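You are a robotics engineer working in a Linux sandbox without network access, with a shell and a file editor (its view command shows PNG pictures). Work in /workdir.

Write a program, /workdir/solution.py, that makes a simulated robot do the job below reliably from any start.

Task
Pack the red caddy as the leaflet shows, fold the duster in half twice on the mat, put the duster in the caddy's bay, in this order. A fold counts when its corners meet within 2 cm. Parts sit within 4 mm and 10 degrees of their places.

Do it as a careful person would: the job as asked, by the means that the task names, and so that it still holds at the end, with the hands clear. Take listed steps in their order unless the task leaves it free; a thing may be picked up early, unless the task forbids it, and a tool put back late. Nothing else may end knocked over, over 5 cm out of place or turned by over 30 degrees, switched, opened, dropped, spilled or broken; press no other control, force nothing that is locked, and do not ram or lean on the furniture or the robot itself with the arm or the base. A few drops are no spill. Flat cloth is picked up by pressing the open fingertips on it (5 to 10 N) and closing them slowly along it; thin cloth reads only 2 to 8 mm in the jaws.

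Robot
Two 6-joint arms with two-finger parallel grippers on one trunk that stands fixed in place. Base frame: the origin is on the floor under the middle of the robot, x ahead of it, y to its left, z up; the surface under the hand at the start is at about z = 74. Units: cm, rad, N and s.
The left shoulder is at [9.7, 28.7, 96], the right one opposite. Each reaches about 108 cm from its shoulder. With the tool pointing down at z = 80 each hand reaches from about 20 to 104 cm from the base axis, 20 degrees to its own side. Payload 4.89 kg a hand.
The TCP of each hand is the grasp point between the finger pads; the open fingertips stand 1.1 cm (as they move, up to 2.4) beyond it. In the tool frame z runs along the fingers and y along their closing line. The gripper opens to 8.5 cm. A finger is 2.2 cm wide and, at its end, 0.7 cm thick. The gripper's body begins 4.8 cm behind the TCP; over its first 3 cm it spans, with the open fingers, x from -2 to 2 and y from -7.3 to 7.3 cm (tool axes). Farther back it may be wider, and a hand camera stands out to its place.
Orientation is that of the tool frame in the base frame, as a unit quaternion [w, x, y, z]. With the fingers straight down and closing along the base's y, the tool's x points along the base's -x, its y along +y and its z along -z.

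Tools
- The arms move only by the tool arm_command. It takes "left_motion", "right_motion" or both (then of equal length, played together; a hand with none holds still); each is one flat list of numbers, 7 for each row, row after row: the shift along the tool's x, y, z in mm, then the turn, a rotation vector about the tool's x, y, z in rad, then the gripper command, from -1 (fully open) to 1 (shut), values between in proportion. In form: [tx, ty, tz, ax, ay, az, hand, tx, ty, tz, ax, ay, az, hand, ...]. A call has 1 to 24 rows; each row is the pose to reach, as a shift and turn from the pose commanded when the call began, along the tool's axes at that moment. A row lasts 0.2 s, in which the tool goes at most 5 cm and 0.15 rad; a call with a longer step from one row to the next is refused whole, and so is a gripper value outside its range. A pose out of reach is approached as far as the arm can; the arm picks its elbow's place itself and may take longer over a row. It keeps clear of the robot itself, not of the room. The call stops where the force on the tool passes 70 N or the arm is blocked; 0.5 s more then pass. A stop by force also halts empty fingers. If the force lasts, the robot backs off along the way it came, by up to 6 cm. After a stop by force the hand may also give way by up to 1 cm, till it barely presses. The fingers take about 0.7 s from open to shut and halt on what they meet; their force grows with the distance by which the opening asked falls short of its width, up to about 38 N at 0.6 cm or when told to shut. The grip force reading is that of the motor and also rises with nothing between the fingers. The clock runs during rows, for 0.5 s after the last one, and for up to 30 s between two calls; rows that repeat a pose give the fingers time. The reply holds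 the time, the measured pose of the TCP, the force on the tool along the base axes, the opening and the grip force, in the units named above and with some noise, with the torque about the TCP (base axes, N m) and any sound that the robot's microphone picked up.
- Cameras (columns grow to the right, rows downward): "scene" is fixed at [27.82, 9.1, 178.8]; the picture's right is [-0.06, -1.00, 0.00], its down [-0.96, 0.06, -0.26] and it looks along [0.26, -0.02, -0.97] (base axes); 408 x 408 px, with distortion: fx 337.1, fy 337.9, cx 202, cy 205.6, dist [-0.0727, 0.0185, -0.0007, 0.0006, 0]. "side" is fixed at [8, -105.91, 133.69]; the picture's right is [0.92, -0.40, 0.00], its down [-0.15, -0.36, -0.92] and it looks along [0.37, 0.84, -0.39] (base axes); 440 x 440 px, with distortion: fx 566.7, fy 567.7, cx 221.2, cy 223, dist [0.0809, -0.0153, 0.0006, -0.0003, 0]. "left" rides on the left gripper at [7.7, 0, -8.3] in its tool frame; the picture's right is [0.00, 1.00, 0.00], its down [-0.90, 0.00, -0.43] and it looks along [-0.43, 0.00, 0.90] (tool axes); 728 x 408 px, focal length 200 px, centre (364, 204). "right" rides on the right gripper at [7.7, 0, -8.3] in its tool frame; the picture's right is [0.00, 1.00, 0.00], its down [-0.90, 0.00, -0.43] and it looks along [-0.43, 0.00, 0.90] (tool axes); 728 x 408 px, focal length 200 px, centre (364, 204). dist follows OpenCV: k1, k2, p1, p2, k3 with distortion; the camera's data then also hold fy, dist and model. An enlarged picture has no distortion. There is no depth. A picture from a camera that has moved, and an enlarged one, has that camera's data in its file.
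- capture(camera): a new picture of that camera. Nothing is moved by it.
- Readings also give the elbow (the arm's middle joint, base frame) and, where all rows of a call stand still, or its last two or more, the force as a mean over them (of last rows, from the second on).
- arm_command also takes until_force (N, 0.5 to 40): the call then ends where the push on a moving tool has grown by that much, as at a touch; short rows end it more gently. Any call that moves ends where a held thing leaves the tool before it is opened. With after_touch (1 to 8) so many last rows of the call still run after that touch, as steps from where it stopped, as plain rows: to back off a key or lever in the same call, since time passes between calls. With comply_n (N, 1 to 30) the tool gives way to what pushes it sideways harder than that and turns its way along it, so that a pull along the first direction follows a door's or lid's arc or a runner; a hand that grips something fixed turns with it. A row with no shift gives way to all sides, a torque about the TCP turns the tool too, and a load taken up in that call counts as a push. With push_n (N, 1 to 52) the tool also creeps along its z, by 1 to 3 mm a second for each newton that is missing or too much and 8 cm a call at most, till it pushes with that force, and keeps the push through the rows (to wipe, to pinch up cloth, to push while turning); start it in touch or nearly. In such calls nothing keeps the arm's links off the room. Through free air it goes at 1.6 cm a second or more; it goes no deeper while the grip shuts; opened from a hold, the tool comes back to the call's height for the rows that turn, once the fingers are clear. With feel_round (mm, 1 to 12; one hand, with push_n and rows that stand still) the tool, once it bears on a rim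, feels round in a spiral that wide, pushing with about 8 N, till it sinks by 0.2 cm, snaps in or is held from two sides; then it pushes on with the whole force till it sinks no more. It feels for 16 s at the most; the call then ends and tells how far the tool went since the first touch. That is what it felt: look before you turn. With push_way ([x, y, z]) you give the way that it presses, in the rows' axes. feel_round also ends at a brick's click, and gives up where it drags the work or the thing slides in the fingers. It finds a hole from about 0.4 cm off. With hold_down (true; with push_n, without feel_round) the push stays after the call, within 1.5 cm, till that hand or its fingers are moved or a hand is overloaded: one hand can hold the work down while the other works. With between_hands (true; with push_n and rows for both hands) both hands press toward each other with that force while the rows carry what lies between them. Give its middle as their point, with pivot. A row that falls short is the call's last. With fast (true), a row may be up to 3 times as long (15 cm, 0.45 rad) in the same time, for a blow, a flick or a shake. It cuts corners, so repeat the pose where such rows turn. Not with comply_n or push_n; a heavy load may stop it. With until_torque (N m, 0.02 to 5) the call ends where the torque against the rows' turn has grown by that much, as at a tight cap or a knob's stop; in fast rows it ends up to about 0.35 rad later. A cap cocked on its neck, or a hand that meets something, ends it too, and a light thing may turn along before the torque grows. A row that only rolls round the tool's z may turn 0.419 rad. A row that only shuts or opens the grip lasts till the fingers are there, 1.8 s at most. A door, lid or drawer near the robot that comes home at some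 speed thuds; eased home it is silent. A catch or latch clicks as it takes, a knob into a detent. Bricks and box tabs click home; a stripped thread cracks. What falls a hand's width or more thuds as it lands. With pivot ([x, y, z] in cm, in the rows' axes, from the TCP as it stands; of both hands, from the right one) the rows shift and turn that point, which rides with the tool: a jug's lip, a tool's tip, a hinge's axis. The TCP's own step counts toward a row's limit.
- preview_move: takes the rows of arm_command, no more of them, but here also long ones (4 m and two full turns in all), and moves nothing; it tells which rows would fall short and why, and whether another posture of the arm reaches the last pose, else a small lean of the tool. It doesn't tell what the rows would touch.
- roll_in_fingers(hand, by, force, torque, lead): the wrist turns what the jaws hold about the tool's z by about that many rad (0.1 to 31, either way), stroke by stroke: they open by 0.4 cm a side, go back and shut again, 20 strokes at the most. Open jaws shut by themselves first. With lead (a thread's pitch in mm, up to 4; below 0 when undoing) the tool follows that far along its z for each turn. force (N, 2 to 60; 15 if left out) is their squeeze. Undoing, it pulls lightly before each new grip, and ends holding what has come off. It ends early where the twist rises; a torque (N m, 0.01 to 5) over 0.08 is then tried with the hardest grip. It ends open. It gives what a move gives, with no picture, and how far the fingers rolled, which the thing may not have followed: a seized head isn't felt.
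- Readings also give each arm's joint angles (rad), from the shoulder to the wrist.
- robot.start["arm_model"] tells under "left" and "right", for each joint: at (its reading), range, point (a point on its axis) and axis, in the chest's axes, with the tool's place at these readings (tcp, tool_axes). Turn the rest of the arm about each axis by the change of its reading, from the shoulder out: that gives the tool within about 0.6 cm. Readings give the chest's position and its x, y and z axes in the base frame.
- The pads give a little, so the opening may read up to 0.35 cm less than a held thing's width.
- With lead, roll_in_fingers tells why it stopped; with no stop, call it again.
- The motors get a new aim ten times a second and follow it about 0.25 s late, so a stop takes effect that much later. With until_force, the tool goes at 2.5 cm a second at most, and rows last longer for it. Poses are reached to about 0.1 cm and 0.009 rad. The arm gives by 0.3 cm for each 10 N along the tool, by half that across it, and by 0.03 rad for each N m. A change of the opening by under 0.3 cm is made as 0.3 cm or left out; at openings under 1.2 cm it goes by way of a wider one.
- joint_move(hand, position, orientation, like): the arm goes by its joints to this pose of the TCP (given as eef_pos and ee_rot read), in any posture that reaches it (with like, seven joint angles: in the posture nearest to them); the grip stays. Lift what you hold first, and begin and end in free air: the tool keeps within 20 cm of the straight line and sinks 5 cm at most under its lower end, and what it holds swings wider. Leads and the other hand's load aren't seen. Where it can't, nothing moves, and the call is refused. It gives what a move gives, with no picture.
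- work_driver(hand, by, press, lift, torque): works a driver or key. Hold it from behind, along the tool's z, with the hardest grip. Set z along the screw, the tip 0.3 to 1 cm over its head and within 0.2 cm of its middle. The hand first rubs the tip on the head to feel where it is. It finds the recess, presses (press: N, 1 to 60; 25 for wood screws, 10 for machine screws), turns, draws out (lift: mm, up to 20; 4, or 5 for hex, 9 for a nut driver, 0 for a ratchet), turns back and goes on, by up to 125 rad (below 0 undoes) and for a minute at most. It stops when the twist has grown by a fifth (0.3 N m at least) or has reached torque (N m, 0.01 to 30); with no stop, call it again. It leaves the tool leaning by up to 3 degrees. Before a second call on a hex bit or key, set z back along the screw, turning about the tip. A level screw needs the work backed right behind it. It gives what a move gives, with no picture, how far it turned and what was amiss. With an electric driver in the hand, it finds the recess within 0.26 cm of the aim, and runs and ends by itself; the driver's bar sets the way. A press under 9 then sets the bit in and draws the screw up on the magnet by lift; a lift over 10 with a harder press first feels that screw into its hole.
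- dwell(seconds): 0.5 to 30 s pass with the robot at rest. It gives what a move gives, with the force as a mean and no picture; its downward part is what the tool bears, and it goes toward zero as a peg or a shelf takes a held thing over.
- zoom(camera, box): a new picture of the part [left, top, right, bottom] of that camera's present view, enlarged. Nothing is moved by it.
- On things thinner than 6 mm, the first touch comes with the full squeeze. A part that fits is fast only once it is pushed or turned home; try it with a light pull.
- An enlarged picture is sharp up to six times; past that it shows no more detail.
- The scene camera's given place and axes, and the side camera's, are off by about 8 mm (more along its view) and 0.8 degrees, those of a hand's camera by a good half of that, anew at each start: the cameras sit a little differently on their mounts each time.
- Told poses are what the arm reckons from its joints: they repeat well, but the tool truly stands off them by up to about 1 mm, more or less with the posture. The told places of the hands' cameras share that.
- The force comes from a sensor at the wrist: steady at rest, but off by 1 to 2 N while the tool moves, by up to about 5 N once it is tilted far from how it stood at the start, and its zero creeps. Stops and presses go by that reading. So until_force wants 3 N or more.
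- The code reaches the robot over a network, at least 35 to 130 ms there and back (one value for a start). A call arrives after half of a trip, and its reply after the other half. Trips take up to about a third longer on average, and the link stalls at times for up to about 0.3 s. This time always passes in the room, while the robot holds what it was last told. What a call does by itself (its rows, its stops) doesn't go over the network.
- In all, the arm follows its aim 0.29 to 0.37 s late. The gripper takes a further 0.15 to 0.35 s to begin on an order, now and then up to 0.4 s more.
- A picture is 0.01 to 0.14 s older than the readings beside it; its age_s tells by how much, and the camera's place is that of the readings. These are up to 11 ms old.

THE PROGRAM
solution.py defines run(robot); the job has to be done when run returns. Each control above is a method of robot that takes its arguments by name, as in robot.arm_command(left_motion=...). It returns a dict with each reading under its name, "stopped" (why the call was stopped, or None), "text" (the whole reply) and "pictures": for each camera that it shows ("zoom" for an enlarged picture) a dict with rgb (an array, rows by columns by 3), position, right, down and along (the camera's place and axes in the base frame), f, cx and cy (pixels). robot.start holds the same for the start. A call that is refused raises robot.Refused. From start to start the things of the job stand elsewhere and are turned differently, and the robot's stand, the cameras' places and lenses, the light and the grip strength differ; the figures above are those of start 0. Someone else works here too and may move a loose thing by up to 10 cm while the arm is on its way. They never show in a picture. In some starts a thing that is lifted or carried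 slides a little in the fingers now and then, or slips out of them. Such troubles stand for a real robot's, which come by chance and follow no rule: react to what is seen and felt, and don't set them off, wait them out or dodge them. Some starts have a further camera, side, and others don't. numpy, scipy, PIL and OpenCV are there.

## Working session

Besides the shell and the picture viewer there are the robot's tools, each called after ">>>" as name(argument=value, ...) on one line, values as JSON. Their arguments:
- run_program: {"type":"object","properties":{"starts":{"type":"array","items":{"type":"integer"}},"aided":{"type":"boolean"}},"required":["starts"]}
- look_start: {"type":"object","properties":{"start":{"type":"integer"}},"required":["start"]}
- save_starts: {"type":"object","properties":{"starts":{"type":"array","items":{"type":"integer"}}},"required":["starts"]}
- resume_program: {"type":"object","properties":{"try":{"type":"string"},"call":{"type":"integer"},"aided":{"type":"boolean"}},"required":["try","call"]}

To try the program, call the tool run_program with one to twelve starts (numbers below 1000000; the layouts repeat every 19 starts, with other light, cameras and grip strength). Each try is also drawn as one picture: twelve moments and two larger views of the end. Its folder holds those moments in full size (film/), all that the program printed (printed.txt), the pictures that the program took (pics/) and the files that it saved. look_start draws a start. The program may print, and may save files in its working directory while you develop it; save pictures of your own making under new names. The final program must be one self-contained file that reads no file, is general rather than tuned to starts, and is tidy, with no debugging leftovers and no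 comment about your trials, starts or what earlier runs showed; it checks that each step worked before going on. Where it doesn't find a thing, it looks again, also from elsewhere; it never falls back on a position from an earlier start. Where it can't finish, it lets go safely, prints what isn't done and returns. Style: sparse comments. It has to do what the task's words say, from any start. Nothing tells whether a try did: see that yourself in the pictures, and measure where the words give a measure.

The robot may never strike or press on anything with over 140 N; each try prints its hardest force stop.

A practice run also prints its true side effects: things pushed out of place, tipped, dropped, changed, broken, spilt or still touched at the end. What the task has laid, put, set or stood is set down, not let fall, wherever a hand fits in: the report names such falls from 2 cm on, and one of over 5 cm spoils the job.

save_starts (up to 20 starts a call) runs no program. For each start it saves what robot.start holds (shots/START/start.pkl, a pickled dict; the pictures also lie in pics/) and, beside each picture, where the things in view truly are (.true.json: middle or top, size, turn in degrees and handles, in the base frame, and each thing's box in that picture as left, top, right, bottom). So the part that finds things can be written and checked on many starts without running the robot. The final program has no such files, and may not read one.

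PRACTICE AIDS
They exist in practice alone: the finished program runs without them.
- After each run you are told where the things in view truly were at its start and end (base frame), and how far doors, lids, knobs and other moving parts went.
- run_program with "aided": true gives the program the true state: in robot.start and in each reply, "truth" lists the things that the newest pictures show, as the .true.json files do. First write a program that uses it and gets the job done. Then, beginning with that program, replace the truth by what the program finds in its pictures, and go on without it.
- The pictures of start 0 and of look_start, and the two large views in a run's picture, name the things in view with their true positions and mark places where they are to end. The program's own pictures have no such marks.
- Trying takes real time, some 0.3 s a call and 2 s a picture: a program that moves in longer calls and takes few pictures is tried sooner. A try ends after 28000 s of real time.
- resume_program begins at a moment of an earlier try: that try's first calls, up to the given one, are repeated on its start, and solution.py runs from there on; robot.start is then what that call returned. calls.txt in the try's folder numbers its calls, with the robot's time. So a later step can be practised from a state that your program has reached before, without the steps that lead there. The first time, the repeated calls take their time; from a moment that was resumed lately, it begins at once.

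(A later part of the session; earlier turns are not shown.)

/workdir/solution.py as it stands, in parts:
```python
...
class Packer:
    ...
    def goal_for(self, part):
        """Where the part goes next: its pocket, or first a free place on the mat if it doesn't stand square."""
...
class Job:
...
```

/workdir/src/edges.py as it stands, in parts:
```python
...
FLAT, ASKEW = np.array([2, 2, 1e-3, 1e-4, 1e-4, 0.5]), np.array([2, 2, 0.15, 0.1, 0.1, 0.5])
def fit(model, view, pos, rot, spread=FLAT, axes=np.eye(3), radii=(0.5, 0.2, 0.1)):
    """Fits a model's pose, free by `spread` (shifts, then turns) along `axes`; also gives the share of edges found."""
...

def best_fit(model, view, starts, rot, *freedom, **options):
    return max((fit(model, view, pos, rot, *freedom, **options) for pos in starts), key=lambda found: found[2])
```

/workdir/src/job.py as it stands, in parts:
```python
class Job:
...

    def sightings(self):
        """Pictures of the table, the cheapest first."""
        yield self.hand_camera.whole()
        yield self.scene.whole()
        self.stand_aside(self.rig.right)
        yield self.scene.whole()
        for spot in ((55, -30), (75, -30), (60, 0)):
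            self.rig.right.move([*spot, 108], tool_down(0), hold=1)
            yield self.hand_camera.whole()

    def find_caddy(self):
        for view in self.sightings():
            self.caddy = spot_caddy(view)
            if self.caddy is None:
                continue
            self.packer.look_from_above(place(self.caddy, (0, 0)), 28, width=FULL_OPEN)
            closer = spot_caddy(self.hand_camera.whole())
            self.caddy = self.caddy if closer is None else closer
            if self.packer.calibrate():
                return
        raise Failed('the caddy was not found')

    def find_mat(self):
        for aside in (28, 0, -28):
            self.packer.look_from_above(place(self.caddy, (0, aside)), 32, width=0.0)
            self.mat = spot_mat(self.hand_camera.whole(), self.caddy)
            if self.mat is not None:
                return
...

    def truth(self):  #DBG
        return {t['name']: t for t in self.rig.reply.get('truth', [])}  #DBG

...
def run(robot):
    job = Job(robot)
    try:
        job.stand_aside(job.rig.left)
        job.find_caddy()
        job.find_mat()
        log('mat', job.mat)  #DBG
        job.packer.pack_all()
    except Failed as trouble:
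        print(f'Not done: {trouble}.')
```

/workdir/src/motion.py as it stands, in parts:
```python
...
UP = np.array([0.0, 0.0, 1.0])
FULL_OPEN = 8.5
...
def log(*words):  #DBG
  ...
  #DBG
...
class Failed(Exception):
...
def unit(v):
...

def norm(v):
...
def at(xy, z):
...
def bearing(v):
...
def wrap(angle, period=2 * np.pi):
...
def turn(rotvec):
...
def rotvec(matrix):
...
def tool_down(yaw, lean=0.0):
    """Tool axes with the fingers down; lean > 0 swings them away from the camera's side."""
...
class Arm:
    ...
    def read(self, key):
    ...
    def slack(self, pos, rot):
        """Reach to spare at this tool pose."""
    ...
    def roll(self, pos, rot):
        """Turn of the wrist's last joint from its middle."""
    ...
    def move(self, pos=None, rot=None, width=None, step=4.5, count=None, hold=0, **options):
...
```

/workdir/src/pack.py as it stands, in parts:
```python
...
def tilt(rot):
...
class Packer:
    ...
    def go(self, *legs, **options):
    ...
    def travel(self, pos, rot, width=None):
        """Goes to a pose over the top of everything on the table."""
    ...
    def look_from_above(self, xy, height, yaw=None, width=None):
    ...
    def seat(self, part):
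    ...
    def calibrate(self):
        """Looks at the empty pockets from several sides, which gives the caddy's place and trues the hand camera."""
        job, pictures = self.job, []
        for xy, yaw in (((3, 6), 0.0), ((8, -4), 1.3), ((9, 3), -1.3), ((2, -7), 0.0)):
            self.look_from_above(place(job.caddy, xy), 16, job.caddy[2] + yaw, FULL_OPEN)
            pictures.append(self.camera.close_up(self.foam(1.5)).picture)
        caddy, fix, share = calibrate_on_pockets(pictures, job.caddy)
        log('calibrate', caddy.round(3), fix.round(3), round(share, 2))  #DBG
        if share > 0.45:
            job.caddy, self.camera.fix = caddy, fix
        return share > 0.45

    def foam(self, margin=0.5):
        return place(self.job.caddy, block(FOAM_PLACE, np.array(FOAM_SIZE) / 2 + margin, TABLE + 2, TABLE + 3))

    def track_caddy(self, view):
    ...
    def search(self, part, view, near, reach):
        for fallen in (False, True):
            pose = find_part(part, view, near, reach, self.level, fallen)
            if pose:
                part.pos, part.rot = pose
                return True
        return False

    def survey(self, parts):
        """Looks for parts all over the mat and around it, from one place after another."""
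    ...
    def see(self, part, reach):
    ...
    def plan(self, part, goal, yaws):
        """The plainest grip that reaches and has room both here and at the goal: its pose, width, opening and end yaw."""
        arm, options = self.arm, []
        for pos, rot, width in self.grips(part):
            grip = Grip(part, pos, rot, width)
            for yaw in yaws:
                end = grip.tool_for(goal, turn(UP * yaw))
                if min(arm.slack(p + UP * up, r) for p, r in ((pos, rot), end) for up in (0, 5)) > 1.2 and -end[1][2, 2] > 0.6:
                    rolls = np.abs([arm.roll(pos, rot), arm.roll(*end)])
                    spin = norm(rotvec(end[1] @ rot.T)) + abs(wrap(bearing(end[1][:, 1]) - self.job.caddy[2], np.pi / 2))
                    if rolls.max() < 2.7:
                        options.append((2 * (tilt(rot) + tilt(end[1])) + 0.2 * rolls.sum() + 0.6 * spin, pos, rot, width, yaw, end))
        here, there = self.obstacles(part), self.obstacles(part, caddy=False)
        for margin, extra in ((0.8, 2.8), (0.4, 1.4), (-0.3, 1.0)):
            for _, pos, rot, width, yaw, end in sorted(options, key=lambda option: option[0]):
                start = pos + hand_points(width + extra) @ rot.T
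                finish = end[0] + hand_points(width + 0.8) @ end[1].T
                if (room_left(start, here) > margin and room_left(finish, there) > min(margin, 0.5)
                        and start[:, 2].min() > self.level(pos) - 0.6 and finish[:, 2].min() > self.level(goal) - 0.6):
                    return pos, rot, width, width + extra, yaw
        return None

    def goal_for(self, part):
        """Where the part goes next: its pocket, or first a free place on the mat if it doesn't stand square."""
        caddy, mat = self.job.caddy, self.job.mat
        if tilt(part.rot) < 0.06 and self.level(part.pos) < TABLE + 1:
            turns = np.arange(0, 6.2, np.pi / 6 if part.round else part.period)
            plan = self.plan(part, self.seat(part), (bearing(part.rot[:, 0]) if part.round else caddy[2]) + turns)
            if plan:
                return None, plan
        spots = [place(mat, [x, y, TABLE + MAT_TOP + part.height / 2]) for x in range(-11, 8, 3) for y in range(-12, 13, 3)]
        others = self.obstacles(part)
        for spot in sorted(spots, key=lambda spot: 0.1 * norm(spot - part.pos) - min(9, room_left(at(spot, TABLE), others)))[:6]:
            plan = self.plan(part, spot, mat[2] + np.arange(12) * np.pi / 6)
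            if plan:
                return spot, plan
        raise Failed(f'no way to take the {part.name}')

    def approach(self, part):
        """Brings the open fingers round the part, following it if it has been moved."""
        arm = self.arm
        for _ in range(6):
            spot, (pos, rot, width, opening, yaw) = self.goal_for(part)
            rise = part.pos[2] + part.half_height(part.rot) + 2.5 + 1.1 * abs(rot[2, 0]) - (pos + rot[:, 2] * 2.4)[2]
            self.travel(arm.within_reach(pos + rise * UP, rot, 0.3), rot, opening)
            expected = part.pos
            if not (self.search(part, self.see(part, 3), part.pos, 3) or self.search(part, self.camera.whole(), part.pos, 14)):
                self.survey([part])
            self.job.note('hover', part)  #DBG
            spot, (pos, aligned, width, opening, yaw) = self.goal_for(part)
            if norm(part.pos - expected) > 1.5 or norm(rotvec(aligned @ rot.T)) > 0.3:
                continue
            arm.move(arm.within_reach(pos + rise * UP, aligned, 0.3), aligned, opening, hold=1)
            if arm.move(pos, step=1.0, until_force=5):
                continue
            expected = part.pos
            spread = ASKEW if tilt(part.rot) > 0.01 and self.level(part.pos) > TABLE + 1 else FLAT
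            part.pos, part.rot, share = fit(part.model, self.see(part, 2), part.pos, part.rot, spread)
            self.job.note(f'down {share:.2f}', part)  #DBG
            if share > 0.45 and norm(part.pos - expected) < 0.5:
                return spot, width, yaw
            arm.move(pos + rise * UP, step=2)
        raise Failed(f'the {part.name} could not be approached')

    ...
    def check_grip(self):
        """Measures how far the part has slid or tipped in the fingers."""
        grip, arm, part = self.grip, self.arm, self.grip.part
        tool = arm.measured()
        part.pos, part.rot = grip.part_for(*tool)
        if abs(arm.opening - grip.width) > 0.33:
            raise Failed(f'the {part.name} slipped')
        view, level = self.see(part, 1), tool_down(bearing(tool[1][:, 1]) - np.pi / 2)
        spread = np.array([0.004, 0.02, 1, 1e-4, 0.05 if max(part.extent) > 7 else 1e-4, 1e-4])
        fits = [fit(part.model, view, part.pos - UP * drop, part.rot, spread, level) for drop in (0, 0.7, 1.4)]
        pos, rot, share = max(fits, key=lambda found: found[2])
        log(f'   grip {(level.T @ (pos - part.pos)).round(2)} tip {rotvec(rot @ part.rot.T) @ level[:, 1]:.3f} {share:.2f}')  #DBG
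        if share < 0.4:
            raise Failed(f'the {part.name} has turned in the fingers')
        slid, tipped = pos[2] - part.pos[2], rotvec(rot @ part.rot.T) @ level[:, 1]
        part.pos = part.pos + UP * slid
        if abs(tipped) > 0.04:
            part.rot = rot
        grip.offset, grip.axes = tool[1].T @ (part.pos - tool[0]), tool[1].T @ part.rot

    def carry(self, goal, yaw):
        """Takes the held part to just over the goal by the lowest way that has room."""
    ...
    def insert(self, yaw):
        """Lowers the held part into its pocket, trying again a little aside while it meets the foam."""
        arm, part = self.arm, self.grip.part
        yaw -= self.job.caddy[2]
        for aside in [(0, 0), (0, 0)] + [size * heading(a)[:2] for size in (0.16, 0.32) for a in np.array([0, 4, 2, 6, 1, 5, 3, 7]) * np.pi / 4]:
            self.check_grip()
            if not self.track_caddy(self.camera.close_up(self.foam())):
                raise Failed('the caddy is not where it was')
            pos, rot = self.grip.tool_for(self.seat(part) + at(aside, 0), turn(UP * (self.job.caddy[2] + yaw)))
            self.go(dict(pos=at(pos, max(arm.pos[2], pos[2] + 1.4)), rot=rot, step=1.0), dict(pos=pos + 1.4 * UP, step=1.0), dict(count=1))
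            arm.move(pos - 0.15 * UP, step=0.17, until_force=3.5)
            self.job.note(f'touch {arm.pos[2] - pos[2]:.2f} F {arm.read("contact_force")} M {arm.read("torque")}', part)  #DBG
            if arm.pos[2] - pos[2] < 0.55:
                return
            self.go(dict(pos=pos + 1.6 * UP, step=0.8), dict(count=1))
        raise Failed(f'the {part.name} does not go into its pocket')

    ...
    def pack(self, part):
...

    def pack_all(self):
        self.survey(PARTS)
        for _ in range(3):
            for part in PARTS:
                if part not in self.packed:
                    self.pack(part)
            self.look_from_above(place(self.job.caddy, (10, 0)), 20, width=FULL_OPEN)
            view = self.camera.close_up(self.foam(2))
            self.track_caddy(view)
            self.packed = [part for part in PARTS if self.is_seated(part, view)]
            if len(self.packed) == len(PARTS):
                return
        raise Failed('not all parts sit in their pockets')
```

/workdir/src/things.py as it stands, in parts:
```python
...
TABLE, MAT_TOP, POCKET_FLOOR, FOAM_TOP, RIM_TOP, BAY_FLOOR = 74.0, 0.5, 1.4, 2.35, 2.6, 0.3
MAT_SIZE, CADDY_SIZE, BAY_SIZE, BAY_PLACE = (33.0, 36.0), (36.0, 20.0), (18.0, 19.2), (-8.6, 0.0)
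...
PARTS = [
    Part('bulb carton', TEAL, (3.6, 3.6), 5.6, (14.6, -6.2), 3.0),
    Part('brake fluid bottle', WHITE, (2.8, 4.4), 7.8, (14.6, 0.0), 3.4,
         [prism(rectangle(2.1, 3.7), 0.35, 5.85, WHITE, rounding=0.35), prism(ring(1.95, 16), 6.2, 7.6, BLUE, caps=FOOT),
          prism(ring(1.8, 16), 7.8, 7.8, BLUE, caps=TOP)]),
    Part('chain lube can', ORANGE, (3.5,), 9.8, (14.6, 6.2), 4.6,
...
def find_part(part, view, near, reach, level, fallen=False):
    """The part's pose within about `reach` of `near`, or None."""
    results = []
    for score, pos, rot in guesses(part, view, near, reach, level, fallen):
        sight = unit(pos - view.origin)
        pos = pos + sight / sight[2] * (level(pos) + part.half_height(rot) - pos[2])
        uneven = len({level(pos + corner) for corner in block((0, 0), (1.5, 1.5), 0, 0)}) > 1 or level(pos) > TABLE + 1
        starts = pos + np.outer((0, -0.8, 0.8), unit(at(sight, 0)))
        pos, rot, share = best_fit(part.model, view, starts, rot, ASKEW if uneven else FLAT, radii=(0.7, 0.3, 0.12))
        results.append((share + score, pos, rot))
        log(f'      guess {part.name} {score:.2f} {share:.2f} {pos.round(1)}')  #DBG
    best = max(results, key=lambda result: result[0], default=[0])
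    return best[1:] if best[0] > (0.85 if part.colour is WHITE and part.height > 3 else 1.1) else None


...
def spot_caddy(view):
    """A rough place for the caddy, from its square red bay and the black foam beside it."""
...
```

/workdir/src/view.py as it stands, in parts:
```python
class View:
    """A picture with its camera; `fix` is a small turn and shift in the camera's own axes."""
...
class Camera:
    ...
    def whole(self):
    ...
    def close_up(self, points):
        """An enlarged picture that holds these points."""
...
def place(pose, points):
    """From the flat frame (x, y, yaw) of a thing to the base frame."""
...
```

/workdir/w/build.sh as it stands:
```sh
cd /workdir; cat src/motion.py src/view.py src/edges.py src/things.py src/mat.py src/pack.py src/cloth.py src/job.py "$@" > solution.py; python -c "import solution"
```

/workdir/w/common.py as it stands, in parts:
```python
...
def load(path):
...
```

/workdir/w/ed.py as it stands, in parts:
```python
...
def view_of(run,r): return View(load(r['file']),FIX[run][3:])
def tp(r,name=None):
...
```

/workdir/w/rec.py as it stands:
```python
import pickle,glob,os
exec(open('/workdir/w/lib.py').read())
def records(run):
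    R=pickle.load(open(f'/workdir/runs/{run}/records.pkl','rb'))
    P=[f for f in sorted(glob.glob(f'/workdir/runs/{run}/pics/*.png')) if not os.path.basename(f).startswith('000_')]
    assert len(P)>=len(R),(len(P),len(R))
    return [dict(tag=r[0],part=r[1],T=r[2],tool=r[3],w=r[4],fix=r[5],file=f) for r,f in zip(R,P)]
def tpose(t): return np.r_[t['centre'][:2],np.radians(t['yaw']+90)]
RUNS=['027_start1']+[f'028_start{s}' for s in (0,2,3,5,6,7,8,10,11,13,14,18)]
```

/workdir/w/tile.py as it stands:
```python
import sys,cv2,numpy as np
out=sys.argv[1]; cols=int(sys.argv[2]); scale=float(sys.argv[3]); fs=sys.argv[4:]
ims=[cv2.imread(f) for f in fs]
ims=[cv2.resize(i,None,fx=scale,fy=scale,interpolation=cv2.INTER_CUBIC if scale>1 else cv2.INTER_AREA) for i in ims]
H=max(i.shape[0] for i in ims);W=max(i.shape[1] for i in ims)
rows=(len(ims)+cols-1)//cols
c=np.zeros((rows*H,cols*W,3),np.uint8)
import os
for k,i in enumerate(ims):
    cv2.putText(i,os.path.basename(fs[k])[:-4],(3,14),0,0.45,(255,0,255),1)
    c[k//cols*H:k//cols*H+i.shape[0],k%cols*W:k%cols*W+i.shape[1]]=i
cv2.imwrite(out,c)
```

```bash
cd /workdir; cat > w/t16.py <<'E'
exec(open('/workdir/w/ed.py').read())
S={p.name:[] for p in PARTS}
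for run in RUNS:
    for r in records(run):
        if r['tag']!='carried': continue
        p=[q for q in PARTS if q.name==r['part']][0]
        if p.round or p.name not in r['T']: continue
        pos,rot=r['tool']; t=r['T'][p.name]
        if t['tilt']>5 or r['w']<1: continue
        S[p.name].append((round(float(np.degrees(wrap(np.radians(t['yaw'])-bearing(rot[:,1]),np.pi/2))),1),round(r['w'],1)))
for k,s in S.items(): print(k,s)
E
python w/t16.py; python w/tile.py w/a.png 3 0.6 runs/029_start13/pics/0{67,71,75,76,81,87}_zoom.png
```

```text
bulb carton [(0.5, 3.5), (0.0, 3.5), (0.1, 3.5), (0.4, 3.5), (0.1, 3.5), (-0.3, 3.3), (0.0, 3.4), (-0.5, 3.5), (0.2, 3.5), (-0.3, 3.5), (-0.4, 3.5), (0.1, 3.5)]
brake fluid bottle [(0.5, 4.4), (-0.2, 4.4), (0.4, 4.4), (0.7, 4.4), (0.3, 4.4), (0.6, 4.4), (0.3, 4.4), (0.4, 4.4), (0.2, 4.4), (-0.0, 4.4), (13.4, 4.9)]
chain lube can []
tape roll []
fuse carton [(0.5, 2.6), (0.0, 2.6), (0.1, 2.6), (0.2, 2.6), (0.7, 2.6), (-0.0, 2.6), (0.1, 2.6), (-0.1, 2.6), (0.5, 2.6), (-0.4, 2.6), (-0.5, 2.6), (-0.0, 2.6), (-1.0, 2.6), (0.3, 2.6), (0.5, 2.6), (0.1, 2.6), (-0.6, 2.6), (0.1, 2.6)]
patch tin []
box spanner [(0.0, 2.0), (-0.1, 2.0), (-0.0, 2.0), (0.4, 2.0), (0.2, 1.9), (-0.2, 1.9), (-0.0, 1.9), (0.3, 1.9), (-0.6, 2.0), (-0.2, 1.9), (-0.5, 2.0), (0.2, 2.0)]
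spark plug carton [(0.7, 2.2), (-0.2, 2.2), (0.1, 2.2), (-0.4, 2.2), (0.3, 2.2), (0.4, 2.2), (0.1, 2.2), (0.3, 2.2), (0.6, 2.2), (0.3, 2.2), (-0.1, 2.2), (0.3, 2.2), (0.4, 2.2), (-0.1, 2.2), (0.1, 2.2), (-0.1, 2.2), (-0.2, 2.2), (0.5, 2.2), (-0.2, 2.2)]
```

View /workdir/w/a.png

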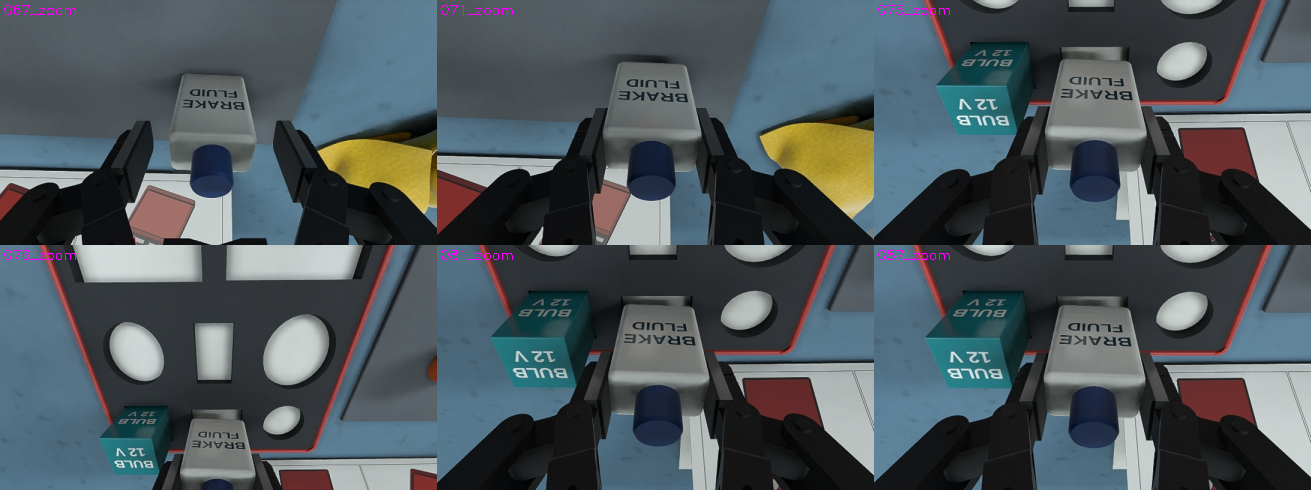

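```bash
cd /workdir; cat > w/t17.py <<'E'
exec(open('/workdir/w/ed.py').read())
S={p.name:[] for p in PARTS}
for run in RUNS:
    for r in records(run):
        if r['tag'] not in('carried','down','hover'): continue
        p=[q for q in PARTS if q.name==r['part']][0]
        if p.round or p.name not in r['T']: continue
        pos,rot=r['tool']; t=r['T'][p.name]
        if t['tilt']>2 or r['w']<1: continue
        P,R=tp(r); v=view_of(run,r)
        if r['tag']=='carried':
            level=turn(UP*(bearing(rot[:,1])-np.pi/2))
            a,b,q=best_fit(p.model,v,P+np.outer((0,.4,-.4),UP),turn(UP*0.04)@R,np.array([0.004,0.02,1,1e-4,0.05 if max(p.extent)>7 else 1e-4,0.1]),level)
        else: a,b,q=fit(p.model,v,P,turn(UP*0.04)@R)
        S[p.name].append((r['tag'],np.degrees(rotvec(b@R.T)[2])))
for k,s in S.items():
    for tag in ('hover','down','carried'):
        e=[round(float(x),1) for t,x in s if t==tag]
        if e: print(k,tag,e)
fix=np.array([-0.009,0.001,0.001,-0.118,-0.045,-0.355]);p=PARTS[1]
for f,P in (('067',[86.1,3.57,78.4]),('071',[86.1,3.57,79.9]),('075',[91.18,-38.51,81.52]),('081',[91.26,-38.44,80.83])):
  v=View(load(f'runs/029_start13/pics/{f}_zoom.png'),fix); a,b,q=fit(p.model,v,np.array(P),np.eye(3),np.array([0.004,0.02,1,1e-4,0.05,0.1]) if f!='067' else FLAT); print(f,np.degrees(rotvec(b)).round(1),q, np.degrees(bearing(v.axes[:,0])))
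E
python w/t17.py
```

```text
bulb carton hover [-0.0, 0.1, -0.3, 0.0, -0.6, -0.4, 0.3, -0.0, 0.3, 0.2, -0.6, -0.7, -0.4, 0.4, -0.4, -0.8, 0.2]
bulb carton down [1.5, 0.7, -1.2, 1.3, -1.3, 0.7, 1.5, -0.1, 0.7, 1.9, 0.1, 0.7, 0.9, -0.0, 0.3, 1.5]
bulb carton carried [0.3, 1.1, 0.5, 1.2, -0.1, 0.9, 0.8, 0.8, 0.2, 0.9, 1.3, 0.5]
brake fluid bottle hover [0.5, 0.2, -0.8, 0.2, -0.6, 0.0, 0.6, 0.5, 0.1, 0.3, -0.1, 0.7, -0.3, -0.3, -0.4, -0.2]
brake fluid bottle down [0.3, 0.3, -3.0, 0.7, -1.3, -0.3, 1.3, -0.2, 0.6, 1.3, 1.3, 4.9, -0.3, -0.4, 0.2, -0.9]
brake fluid bottle carried [-0.5, -0.1, 0.4, 4.5, 0.1, -0.7, 3.9, -1.5, 2.2, 0.4, 3.7]
fuse carton hover [0.4, 0.0, -0.0, 0.0, 0.5, 0.6, -0.1, -0.1, -0.0, -0.0, -0.0, 0.3, 0.4, 0.8, -0.0, -0.1, -0.7, 0.0]
fuse carton down [0.4, 0.1, -0.1, 0.1, 0.3, 0.5, -0.1, 0.1, 0.1, -0.2, 0.3, 0.5, 0.7, 0.8, -0.0, -0.1, -0.7, 0.2]
fuse carton carried [-0.2, 0.2, -0.1, -0.3, 0.5, 0.0, -0.3, -0.1, 0.2, 0.4, 0.9, 0.4, 0.5, 0.4, 0.0, -0.6, -0.0, 0.6]
box spanner hover [0.4, -0.0, 0.1, -0.1, -0.0, -0.1, -0.1, 0.0, 0.0, 0.2, -0.0, -0.5, -0.4, -0.5, -0.6, 0.0]
box spanner down [0.4, 0.0, 0.0, -0.1, -0.1, -0.2, -0.1, 0.0, 0.0, 0.2, -0.1, -0.4, -0.4, -0.5, -0.5, 0.0]
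box spanner carried [0.0, 0.3, 0.0, -0.1, 0.0, -0.3, 0.5, 0.3, 0.3, -0.4]
spark plug carton hover [0.2, -0.1, 0.1, -0.4, -0.1, -0.2, -0.3, 0.1, -0.3, -0.2, -0.2, -0.2, -0.1, -0.4, -0.4, -0.1, -0.1, 0.1, -0.2, -0.1, -0.1, -0.2, -0.1, -0.1, -0.1, -0.7, -0.1]
spark plug carton down [0.3, -0.1, 0.2, -0.3, -0.0, -0.2, -0.2, 0.1, -0.2, -0.1, -0.2, -0.1, -0.1, -0.4, -0.4, -0.2, -0.0, 0.1, -0.1, -0.0, 0.0, -0.2, -0.2, -0.1, -0.1, -0.7, -0.1]
spark plug carton carried [-0.2, -0.1, -0.1, 0.1, -0.3, -0.7, -0.3, -0.4, -0.5, -0.3, 0.1, -0.1, -0.6, 0.3, -0.0, 0.0, -0.0, 0.8, 0.1]
067 [-0.  -0.   0.1] 0.8484701017906462 93.06861037410218
071 [ 0.  -0.5  0.3] 0.924017630239551 93.32704598723781
075 [ 0.  -0.5 -3.3] 0.9257550957058669 89.70369091380995
081 [ 0.  -0.3 -3.1] 0.9383116693587715 89.72087910918721
```

```bash
cd /workdir; python - <<'E'
p='src/edges.py'; s=open(p).read()
s=s[:s.index("def best_fit")]+'''def best_fit(model, view, pos, rot, shift, twist, *freedom, **options):
    """The best of several fits, begun shifted and then twisted to either side."""
    fits = [fit(model, view, pos + side * shift, rot, *freedom, **options) for side in (0, -1, 1)]
    pos, rot, _ = max(fits, key=lambda found: found[2])
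    fits += [fit(model, view, pos, turn(side * twist * UP) @ rot, *freedom, **options) for side in (-1, 1) if twist]
    return max(fits, key=lambda found: found[2])
'''
open(p,'w').write(s)
p='src/things.py'; s=open(p).read()
s=s.replace("""        starts = pos + np.outer((0, -0.8, 0.8), unit(at(sight, 0)))
        pos, rot, share = best_fit(part.model, view, starts, rot, ASKEW if uneven else FLAT, radii=(0.7, 0.3, 0.12))
""","""        pos, rot, share = best_fit(part.model, view, pos, rot, 0.8 * unit(at(sight, 0)), 0.07,
                                   ASKEW if uneven else FLAT, radii=(0.7, 0.3, 0.12))
""")
open(p,'w').write(s)
E
cat > w/t17.py <<'E'
exec(open('/workdir/w/ed.py').read())
S={p.name:[] for p in PARTS}
for run in RUNS:
    for r in records(run):
        if r['tag'] not in('down','hover'): continue
        p=[q for q in PARTS if q.name==r['part']][0]
        if p.name not in r['T']: continue
        pos,rot=r['tool']; t=r['T'][p.name]
        if t['tilt']>2 or r['w']<1: continue
        P,R=tp(r); v=view_of(run,r)
        if r['tag']=='hover':
            f=find_part(p,v,P+[0.3,0.2,0],3,lambda x:74.5)
            if f is None: continue
            a,b=f;q=0
        else: a,b,q=best_fit(p.model,v,P+[0.2,0.1,0],turn(UP*0.04)@R,0.5*unit(at(P-v.origin,0)),0.05)
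        S[p.name].append((r['tag'],np.degrees(wrap(rotvec(b@R.T)[2],p.period)),norm(a-P),q))
for (k,s),p in zip(S.items(),PARTS):
    for tag in ('hover','down'):
        e=np.array([x[1:] for x in s if x[0]==tag])
        print(k,tag,'yaw',np.sort(np.abs(e[:,0]))[-4:].round(1)*(not p.round),'pos',np.sort(e[:,1])[-3:].round(2),'q',np.sort(e[:,2])[:3].round(2))
E
python w/t17.py
```

```text
bulb carton hover yaw [0.5 0.6 0.7 0.7] pos [0.19 0.19 0.21] q [0. 0. 0.]
bulb carton down yaw [1.5 1.5 1.6 2. ] pos [0.23 0.23 0.24] q [0.71 0.73 0.73]
brake fluid bottle hover yaw [0.5 0.5 0.6 0.6] pos [0.19 0.2  0.22] q [0. 0. 0.]
brake fluid bottle down yaw [1.2 1.3 1.4 3. ] pos [0.2  0.24 0.26] q [0.79 0.83 0.84]
chain lube can hover yaw [0. 0. 0. 0.] pos [0.54 0.61 0.62] q [0. 0. 0.]
chain lube can down yaw [0. 0. 0. 0.] pos [0.2  0.22 0.23] q [0.86 0.89 0.89]
tape roll hover yaw [0. 0. 0. 0.] pos [0.26 1.05 1.07] q [0. 0. 0.]
tape roll down yaw [0. 0. 0. 0.] pos [0.21 0.21 0.24] q [0.76 0.76 0.96]
fuse carton hover yaw [0.3 0.4 0.5 0.6] pos [2.12 2.14 2.35] q [0. 0. 0.]
fuse carton down yaw [0.6 0.6 0.7 0.8] pos [0.18 0.19 0.24] q [0.87 0.87 0.87]
patch tin hover yaw [0. 0. 0. 0.] pos [0.26 0.92 0.93] q [0. 0. 0.]
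patch tin down yaw [0. 0. 0. 0.] pos [0.22 0.22 0.23] q [0.95 0.95 0.96]
box spanner hover yaw [0.4 0.5 0.5 0.6] pos [0.19 0.19 0.19] q [0. 0. 0.]
box spanner down yaw [0.4 0.4 0.5 0.5] pos [0.19 0.19 0.19] q [0.97 0.98 0.98]
spark plug carton hover yaw [0.4 0.4 0.6 0.7] pos [2.2  2.22 2.23] q [0. 0. 0.]
spark plug carton down yaw [0.3 0.4 0.4 0.7] pos [0.2  0.24 0.24] q [0.91 0.91 0.91]
```

```bash
cd /workdir; python - <<'E'
p='src/pack.py'; s=open(p).read()
def rep(a,b):
    global s
    assert s.count(a)==1,(s.count(a),a)
    s=s.replace(a,b)
rep("""                part.pos, part.rot = pose
                return True
""","""                part.pos, part.rot = pose
                if part.round and not fallen:
                    part.rot = part.rot @ turn(UP * (self.job.mat[2] - bearing(part.rot[:, 0])))
                return True
""")
rep("""                    if rolls.max() < 2.7:
                        options.append((2 * (tilt(rot) + tilt(end[1])) + 0.2 * rolls.sum() + 0.6 * spin, pos, rot, width, yaw, end))
""","""                    cost = 2 * (tilt(rot) + tilt(end[1])) + 0.2 * rolls.sum() + 0.6 * spin + 0.3 * norm(rotvec(rot @ arm.rot.T))
                    if rolls.max() < 2.7:
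                        options.append((cost, pos, rot, width, yaw, end))
""")
rep("(bearing(part.rot[:, 0]) if part.round else caddy[2]) + turns","caddy[2] + turns")
rep("""            part.pos, part.rot, share = fit(part.model, self.see(part, 2), part.pos, part.rot, spread)
""","""            part.pos, part.rot, share = best_fit(part.model, self.see(part, 2), part.pos, part.rot, 0.5 * rot[:, 0] * [1, 1, 0], 0,
                                                 spread * [1, 1, 1, 1, 1, 0.01])
""")
rep("if share > 0.45 and norm(part.pos - expected) < 0.5:","if share > 0.5 and norm(part.pos - expected) < 0.5:")
rep("""        fits = [fit(part.model, view, part.pos - UP * drop, part.rot, spread, level) for drop in (0, 0.7, 1.4)]
        pos, rot, share = max(fits, key=lambda found: found[2])
""","""        pos, rot, share = best_fit(part.model, view, part.pos - 0.6 * UP, part.rot, 0.7 * UP, 0, spread, level)
""")
rep("""            if not self.track_caddy(self.camera.close_up(self.foam())):
                raise Failed('the caddy is not where it was')
""","""            if not self.track_caddy(self.camera.close_up(self.foam())):
                self.job.find_caddy()
                self.carry(self.seat(part), self.job.caddy[2] + yaw)
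                continue
""")
rep("""            if arm.pos[2] - pos[2] < 0.55:
                return
""","""            if arm.pos[2] - pos[2] < 0.55:
                self.check_grip()  #DBG
                return
""")
rep("""    def foam(self, margin=0.5):""","""    def reaches(self, caddy):
        poses = [(place(caddy, at(part.pocket, TABLE + 8 + part.grip_height)), tool_down(caddy[2], 0.6 if part.height > 3 else 0.3))
                 for part in PARTS]
        return min(self.arm.slack(*pose) for pose in poses) > 1.5

    def nearest_workplace(self):
        \"\"\"The caddy's place if it is drawn in just as far as it takes to reach all pockets.\"\"\"
        for pull in (0, *range(4, 16)):
            caddy = np.r_[place(self.job.caddy, (-pull, 0)), self.job.caddy[2]]
            if self.reaches(caddy):
                break
        return caddy

    def slide_caddy(self, goal):
        \"\"\"Slides the caddy along the table by its near wall.\"\"\"
        arm, job = self.arm, self.job
        for _ in range(4):
            way = at(goal - job.caddy, 0)
            if norm(way) < 2:
                return
            wall = place(job.caddy, (-CADDY_SIZE[0] / 2, 0, TABLE + 3.6))
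            rot = min((tool_down(job.caddy[2] + side * np.pi / 2) for side in (1, -1)), key=lambda r: abs(arm.roll(wall, r)))
            self.travel(wall + 5 * UP, rot, 5.0)
            if not arm.move(wall, step=0.8, until_force=6):
                arm.move(width=0)
                arm.move(wall + way, step=0.8, hold=1)
                arm.move(width=3.0)
                job.caddy = job.caddy + way
            self.go(dict(pos=arm.pos + 8 * UP))
            job.find_caddy()
            log('slid', job.caddy, goal, arm.opening)  #DBG
        raise Failed('the caddy could not be slid')

    def foam(self, margin=0.5):""")
rep("""    def pack_all(self):
        self.survey(PARTS)
""","""    def pack_all(self):
        self.survey(PARTS)
""")
rep("""            self.look_from_above(place(self.job.caddy, (10, 0)), 20, width=FULL_OPEN)
""","""            self.look_from_above(place(self.job.caddy, (7, 0)), 17, self.job.caddy[2] + 0.6, FULL_OPEN)
""")
rep("""        if share > 0.45:
            job.caddy, self.camera.fix = caddy, fix
        return share > 0.45
""","""        if share < 0.35:
            raise Failed('the pockets were not recognised')
        job.caddy, self.camera.fix = caddy, fix
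""")
open(p,'w').write(s)
p='src/job.py'; s=open(p).read()
rep("""    def sightings(self):
        \"\"\"Pictures of the table, the cheapest first.\"\"\"
        yield self.hand_camera.whole()
""","""    def sightings(self):
        \"\"\"Pictures of the table, the cheapest first.\"\"\"
        if self.caddy is not None:
            self.packer.look_from_above(place(self.caddy, (0, 0)), 28)
        yield self.hand_camera.whole()
""")
rep("""            self.caddy = spot_caddy(view)
            if self.caddy is None:
                continue
            self.packer.look_from_above(place(self.caddy, (0, 0)), 28, width=FULL_OPEN)
            closer = spot_caddy(self.hand_camera.whole())
            self.caddy = self.caddy if closer is None else closer
            if self.packer.calibrate():
                return
""","""            caddy = spot_caddy(view)
            if caddy is None:
                continue
            self.packer.look_from_above(place(caddy, (0, 0)), 28)
            self.caddy = spot_caddy(self.hand_camera.whole())
            if self.caddy is not None:
                return
""")
rep("""        job.find_caddy()
        job.find_mat()
        log('mat', job.mat)  #DBG
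        job.packer.pack_all()
""","""        job.pack_caddy()
""")
rep("""    def truth(self):  #DBG""","""    def pack_caddy(self):
        self.find_caddy()
        home = self.caddy
        self.packer.slide_caddy(self.packer.nearest_workplace())
        self.packer.calibrate()
        self.find_mat()
        log('mat', self.mat, 'home', home)  #DBG
        self.packer.pack_all()
        self.packer.slide_caddy(home)

    def truth(self):  #DBG""")
open(p,'w').write(s)
E
sh w/build.sh; python -c "import solution"; cat w/build.sh
```

```text
cd /workdir; cat src/motion.py src/view.py src/edges.py src/things.py src/mat.py src/pack.py src/cloth.py src/job.py "$@" > solution.py; python -c "import solution"
```

>>> run_program(starts=[9], aided=true)

```text
start 9: the program crashed; ended at 3 s after 2 calls; force stops 0; side effects: none; picture: runs/030_start9/film.png
truly, at the start (base frame, cm): breakdown caddy middle [101.9, -31.6, 75.3], turned -43.0 degrees; chain lube can middle [95.1, -8.8, 79.4], turned -45.0 degrees; brake fluid bottle middle [79.5, 6.7, 78.4], turned -45.0 degrees; bulb carton middle [87.3, -1.1, 77.3], turned -45.0 degrees; patch tin middle [79.9, -8.5, 75.7], turned -45.0 degrees; fuse carton middle [80.6, -23.3, 75.6], turned -45.0 degrees; tape roll middle [72.1, -0.7, 75.4], turned -45.0 degrees; spark plug carton middle [87.7, -16.3, 75.6], turned -45.0 degrees; box spanner middle [69.3, -12.0, 75.5], turned -45.0 degrees; duster middle [65.4, 25.5, 75.8], its own corners [[56.1, 24.4, 76.3], [64.1, 23.5, 74.1], [67.5, 18.3, 74.7], [62.7, 35.4, 74.0]], 28% lying open; mat top [79.9, -8.5, 74.5], turned -45.0 degrees; caddy's bay top [96.0, -37.9, 74.3], turned -43.0 degrees; rubber mat middle [79.9, -8.5, 74.2], turned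 -45.0 degrees
truly, at the end (base frame, cm): breakdown caddy middle [101.9, -31.6, 75.3], turned -43.0 degrees; chain lube can middle [95.1, -8.8, 79.4], turned -45.0 degrees; brake fluid bottle middle [79.5, 6.7, 78.4], turned -45.0 degrees; bulb carton middle [87.3, -1.1, 77.3], turned -45.0 degrees; patch tin middle [79.9, -8.5, 75.7], turned -45.0 degrees; fuse carton middle [80.6, -23.3, 75.6], turned -45.0 degrees; tape roll middle [72.1, -0.7, 75.4], turned -45.0 degrees; spark plug carton middle [87.7, -16.3, 75.6], turned -45.0 degrees; box spanner middle [69.3, -12.0, 75.5], turned -45.0 degrees; duster middle [65.4, 25.5, 75.8], its own corners [[56.1, 24.4, 76.3], [64.1, 23.5, 74.1], [67.5, 18.3, 74.7], [62.7, 35.4, 74.0]], 28% lying open; mat top [79.9, -8.5, 74.5], turned -45.0 degrees; caddy's bay top [96.0, -37.9, 74.3], turned -43.0 degrees; rubber mat middle [79.9, -8.5, 74.2], turned -45.0 degrees
Traceback (most recent call last):
  File "solution.py", line 1427, in run
    job.pack_caddy()
    ~~~~~~~~~~~~~~^^
  File "solution.py", line 1406, in pack_caddy
    self.find_caddy()
    ~~~~~~~~~~~~~~~^^
  File "solution.py", line 1391, in find_caddy
    self.packer.look_from_above(place(caddy, (0, 0)), 28)
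    ~~~~~~~~~~~~~~~~~~~~~~~~~~~^^^^^^^^^^^^^^^^^^^^^^^^^^
  File "solution.py", line 762, in look_from_above
    yaw = self.job.caddy[2] if yaw is None else yaw
          ~~~~~~~~~~~~~~^^^
TypeError: 'NoneType' object is not subscriptable
```

```bash
cd /workdir; sed -i 's/self.packer.look_from_above(place(caddy, (0, 0)), 28)/self.packer.look_from_above(caddy, 28, caddy[2])/; s/self.packer.look_from_above(place(self.caddy, (0, 0)), 28)/self.packer.look_from_above(self.caddy, 28)/' src/job.py; sh w/build.sh
```

```text
(no output)
```

>>> run_program(starts=[9], aided=true)

```text
start 9: the program ran to its end; ended at 75 s after 43 calls; force stops 0; side effects: none; picture: runs/031_start9/film.png
truly, at the start (base frame, cm): breakdown caddy middle [101.9, -31.6, 75.3], turned -43.0 degrees; chain lube can middle [95.1, -8.8, 79.4], turned -45.0 degrees; brake fluid bottle middle [79.5, 6.7, 78.4], turned -45.0 degrees; bulb carton middle [87.3, -1.1, 77.3], turned -45.0 degrees; patch tin middle [79.9, -8.5, 75.7], turned -45.0 degrees; fuse carton middle [80.6, -23.3, 75.6], turned -45.0 degrees; tape roll middle [72.1, -0.7, 75.4], turned -45.0 degrees; spark plug carton middle [87.7, -16.3, 75.6], turned -45.0 degrees; box spanner middle [69.3, -12.0, 75.5], turned -45.0 degrees; duster middle [65.4, 25.5, 75.8], its own corners [[56.1, 24.4, 76.3], [64.1, 23.5, 74.1], [67.5, 18.3, 74.7], [62.7, 35.4, 74.0]], 28% lying open; mat top [79.9, -8.5, 74.5], turned -45.0 degrees; caddy's bay top [96.0, -37.9, 74.3], turned -43.0 degrees; rubber mat middle [79.9, -8.5, 74.2], turned -45.0 degrees
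truly, at the end (base frame, cm): breakdown caddy middle [91.8, -42.3, 75.3], turned -42.0 degrees; chain lube can middle [95.1, -8.8, 79.4], turned -45.0 degrees; brake fluid bottle middle [79.5, 6.7, 78.4], turned -45.0 degrees; bulb carton middle [106.2, -35.6, 78.2], turned -42.0 degrees; patch tin middle [79.9, -8.5, 75.7], turned -45.0 degrees; fuse carton middle [80.6, -23.3, 75.6], turned -45.0 degrees; tape roll middle [72.1, -0.7, 75.4], turned -45.0 degrees; spark plug carton middle [87.7, -16.3, 75.6], turned -45.0 degrees; box spanner middle [69.3, -12.0, 75.5], turned -45.0 degrees; duster middle [65.4, 25.5, 75.8], its own corners [[56.1, 24.4, 76.3], [64.1, 23.5, 74.1], [67.5, 18.3, 74.7], [62.7, 35.4, 74.0]], 28% lying open; mat top [79.9, -8.5, 74.5], turned -45.0 degrees; caddy's bay top [86.1, -48.7, 74.3], turned -42.0 degrees; rubber mat middle [79.9, -8.5, 74.2], turned -45.0 degrees
Trying again: no way to take the brake fluid bottle.
Trying again: no way to take the brake fluid bottle.
Trying again: no way to take the brake fluid bottle.
Trying again: no way to take the brake fluid bottle.
Trying again: no way to take the brake fluid bottle.
Trying again: no way to take the brake fluid bottle.
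Trying again: no way to take the brake fluid bottle.
Trying again: no way to take the brake fluid bottle.
Not done: the brake fluid bottle is not in its pocket.
```

```bash
cd /workdir; cat runs/031_start9/log.txt | grep -v guess; cat > w/t18.py <<'E'
import sys,pickle,json,glob,time
exec(open('/workdir/solution.py').read())
def log(*a): pass
class R: pass
def setup(s):
    r=R(); r.start=pickle.load(open(f'shots/{s}/start.pkl','rb')); job=Job(r)
    T={t['name']:t for t in json.load(open(glob.glob(f'shots/{s}/pics/*scene*.true.json')[0]))['things']}
    bay=T["caddy's bay"]; y=np.radians(bay['yaw']+90); job.caddy=np.r_[place([*bay['top'][:2],y],[8.6,0]),y]; job.mat=np.r_[T['mat']['top'][:2],np.radians(T['mat']['yaw']+90)]
    return job,T
if __name__=='__main__':
  for s in map(int,sys.argv[1:]):
    job,T=setup(s); pk=job.packer; c0=job.caddy; job.caddy=pk.nearest_workplace(); out=[]
    for p in PARTS:
        t=T.get(p.name)
        p.pos=np.array(t['centre'],float) if t else None; p.rot=turn(UP*job.mat[2])
    t0=time.time()
    for p in PARTS:
        if p.pos is None: out.append('-'); continue
        try:
            spot,(pos,rot,w,o,yaw)=pk.goal_for(p); pk.arm.rot=rot
            out.append(f"{p.name[:4]} {'SPOT ' if spot is not None else ''}l{tilt(rot):.2f} y{np.degrees(wrap(bearing(rot[:,1])-np.pi/2-job.mat[2])):.0f} e{np.degrees(wrap(yaw-job.caddy[2])):.0f} +{o-w:.1f}")
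        except Failed as e: out.append(p.name[:4]+' FAIL')
        p.pos=pk.seat(p); p.rot=turn(UP*job.caddy[2])
    print(s,'pull',round(norm(job.caddy-c0)),' | '.join(out),round(time.time()-t0,1))
E
python w/t18.py 9 4 13 0
```

```text
slid [ 91.51310939 -41.58102229   0.85670563] [ 91.55842364 -41.96288922   0.83798121] 3.0
calibrate [ 91.921 -42.303   0.838] [ 0.002 -0.011  0.01  -0.436 -0.305  0.23 ] 0.9
   mat 1.5990057
mat [79.99876873 -8.34774579  0.78570312] home [101.59289474 -30.81347714   0.83798121]
bulb car hover t 53.5 w 6.4 lean 0.75 [87.51 -0.88 77.3 ] [-0.21 -0.22  0.  ] -45.0 0
bulb car down 0.89 t 57.6 w 6.4 lean 0.75 [87.54 -0.87 77.3 ] [-0.24 -0.23  0.  ] -45.0 0
   grip [-0.    0.    0.04] tip -0.000 0.85
   route 0 2
   grip [-0.   -0.   -0.01] tip -0.000 0.83
   caddy [ 0.057  0.135 -0.002] 0.75
bulb car touch -0.15 F [-0.3 -1.7  4.7] M [0.09 0.1  0.12] t 70.9 w 3.51 lean 0.75 [106.23 -35.57  80.38] [-0.03 -0.03 -2.18] -42.0 0
   grip [-0.   -0.    0.17] tip -0.000 0.50
   caddy [ 0.015 -0.012  0.002] 0.78
bulb car left t 74.6 w 4.28 lean 0.75 [106.37 -35.48  78.2 ] [-0.17 -0.12  0.  ] -42.0 0
   seated? bulb carton 0.09 0.94
brake fl TROUBLE no way to take the brake fluid bottle t 74.6 w 4.28 lean 0.75 [99.72  3.18 77.9 ] [-20.22   3.52   0.5 ] -45.0 0
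brake fl TROUBLE no way to take the brake fluid bottle t 74.6 w 4.28 lean 0.75 [99.72  3.18 77.9 ] [-20.22   3.52   0.5 ] -45.0 0
brake fl TROUBLE no way to take the brake fluid bottle t 74.6 w 4.28 lean 0.75 [99.72  3.18 77.9 ] [-20.22   3.52   0.5 ] -45.0 0
brake fl TROUBLE no way to take the brake fluid bottle t 74.6 w 4.28 lean 0.75 [99.72  3.18 77.9 ] [-20.22   3.52   0.5 ] -45.0 0
brake fl TROUBLE no way to take the brake fluid bottle t 74.6 w 4.28 lean 0.75 [99.72  3.18 77.9 ] [-20.22   3.52   0.5 ] -45.0 0
brake fl TROUBLE no way to take the brake fluid bottle t 74.6 w 4.28 lean 0.75 [99.72  3.18 77.9 ] [-20.22   3.52   0.5 ] -45.0 0
brake fl TROUBLE no way to take the brake fluid bottle t 74.6 w 4.28 lean 0.75 [99.72  3.18 77.9 ] [-20.22   3.52   0.5 ] -45.0 0
brake fl TROUBLE no way to take the brake fluid bottle t 74.6 w 4.28 lean 0.75 [99.72  3.18 77.9 ] [-20.22   3.52   0.5 ] -45.0 0
9 pull 15 bulb l0.60 y0 e0 +2.8 | brak l0.45 y0 e0 +2.8 | chai l0.30 y2 e0 +2.8 | tape l0.30 y-28 e0 +2.8 | fuse l0.15 y0 e0 +2.8 | patc l0.00 y2 e0 +2.8 | box  l0.15 y-90 e0 +2.8 | spar l0.00 y-90 e0 +2.8 1.0
4 pull 6 bulb l0.60 y0 e0 +2.8 | brak l0.30 y0 e0 +2.8 | chai l0.15 y4 e0 +2.8 | tape l0.30 y4 e0 +2.8 | fuse l0.15 y0 e0 +2.8 | patc l0.00 y4 e0 +2.8 | box  l0.00 y-90 e0 +2.8 | spar l0.00 y-90 e0 +2.8 1.1
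13 pull 0 bulb l0.00 y0 e0 +2.8 | brak l0.15 y0 e0 +2.8 | chai l0.00 y0 e0 +2.8 | tape l0.00 y0 e0 +2.8 | fuse l0.00 y0 e0 +2.8 | patc l0.00 y0 e0 +2.8 | box  l0.00 y90 e0 +2.8 | spar l0.00 y90 e0 +2.8 1.2
0 pull 0 bulb l0.00 y0 e0 +2.8 | brak l0.00 y0 e0 +2.8 | chai l0.00 y0 e0 +2.8 | tape l0.00 y0 e0 +2.8 | fuse l0.00 y0 e0 +2.8 | patc l0.00 y0 e0 +2.8 | box  l0.00 y90 e0 +2.8 | spar l0.00 y90 e0 +2.8 1.5
```

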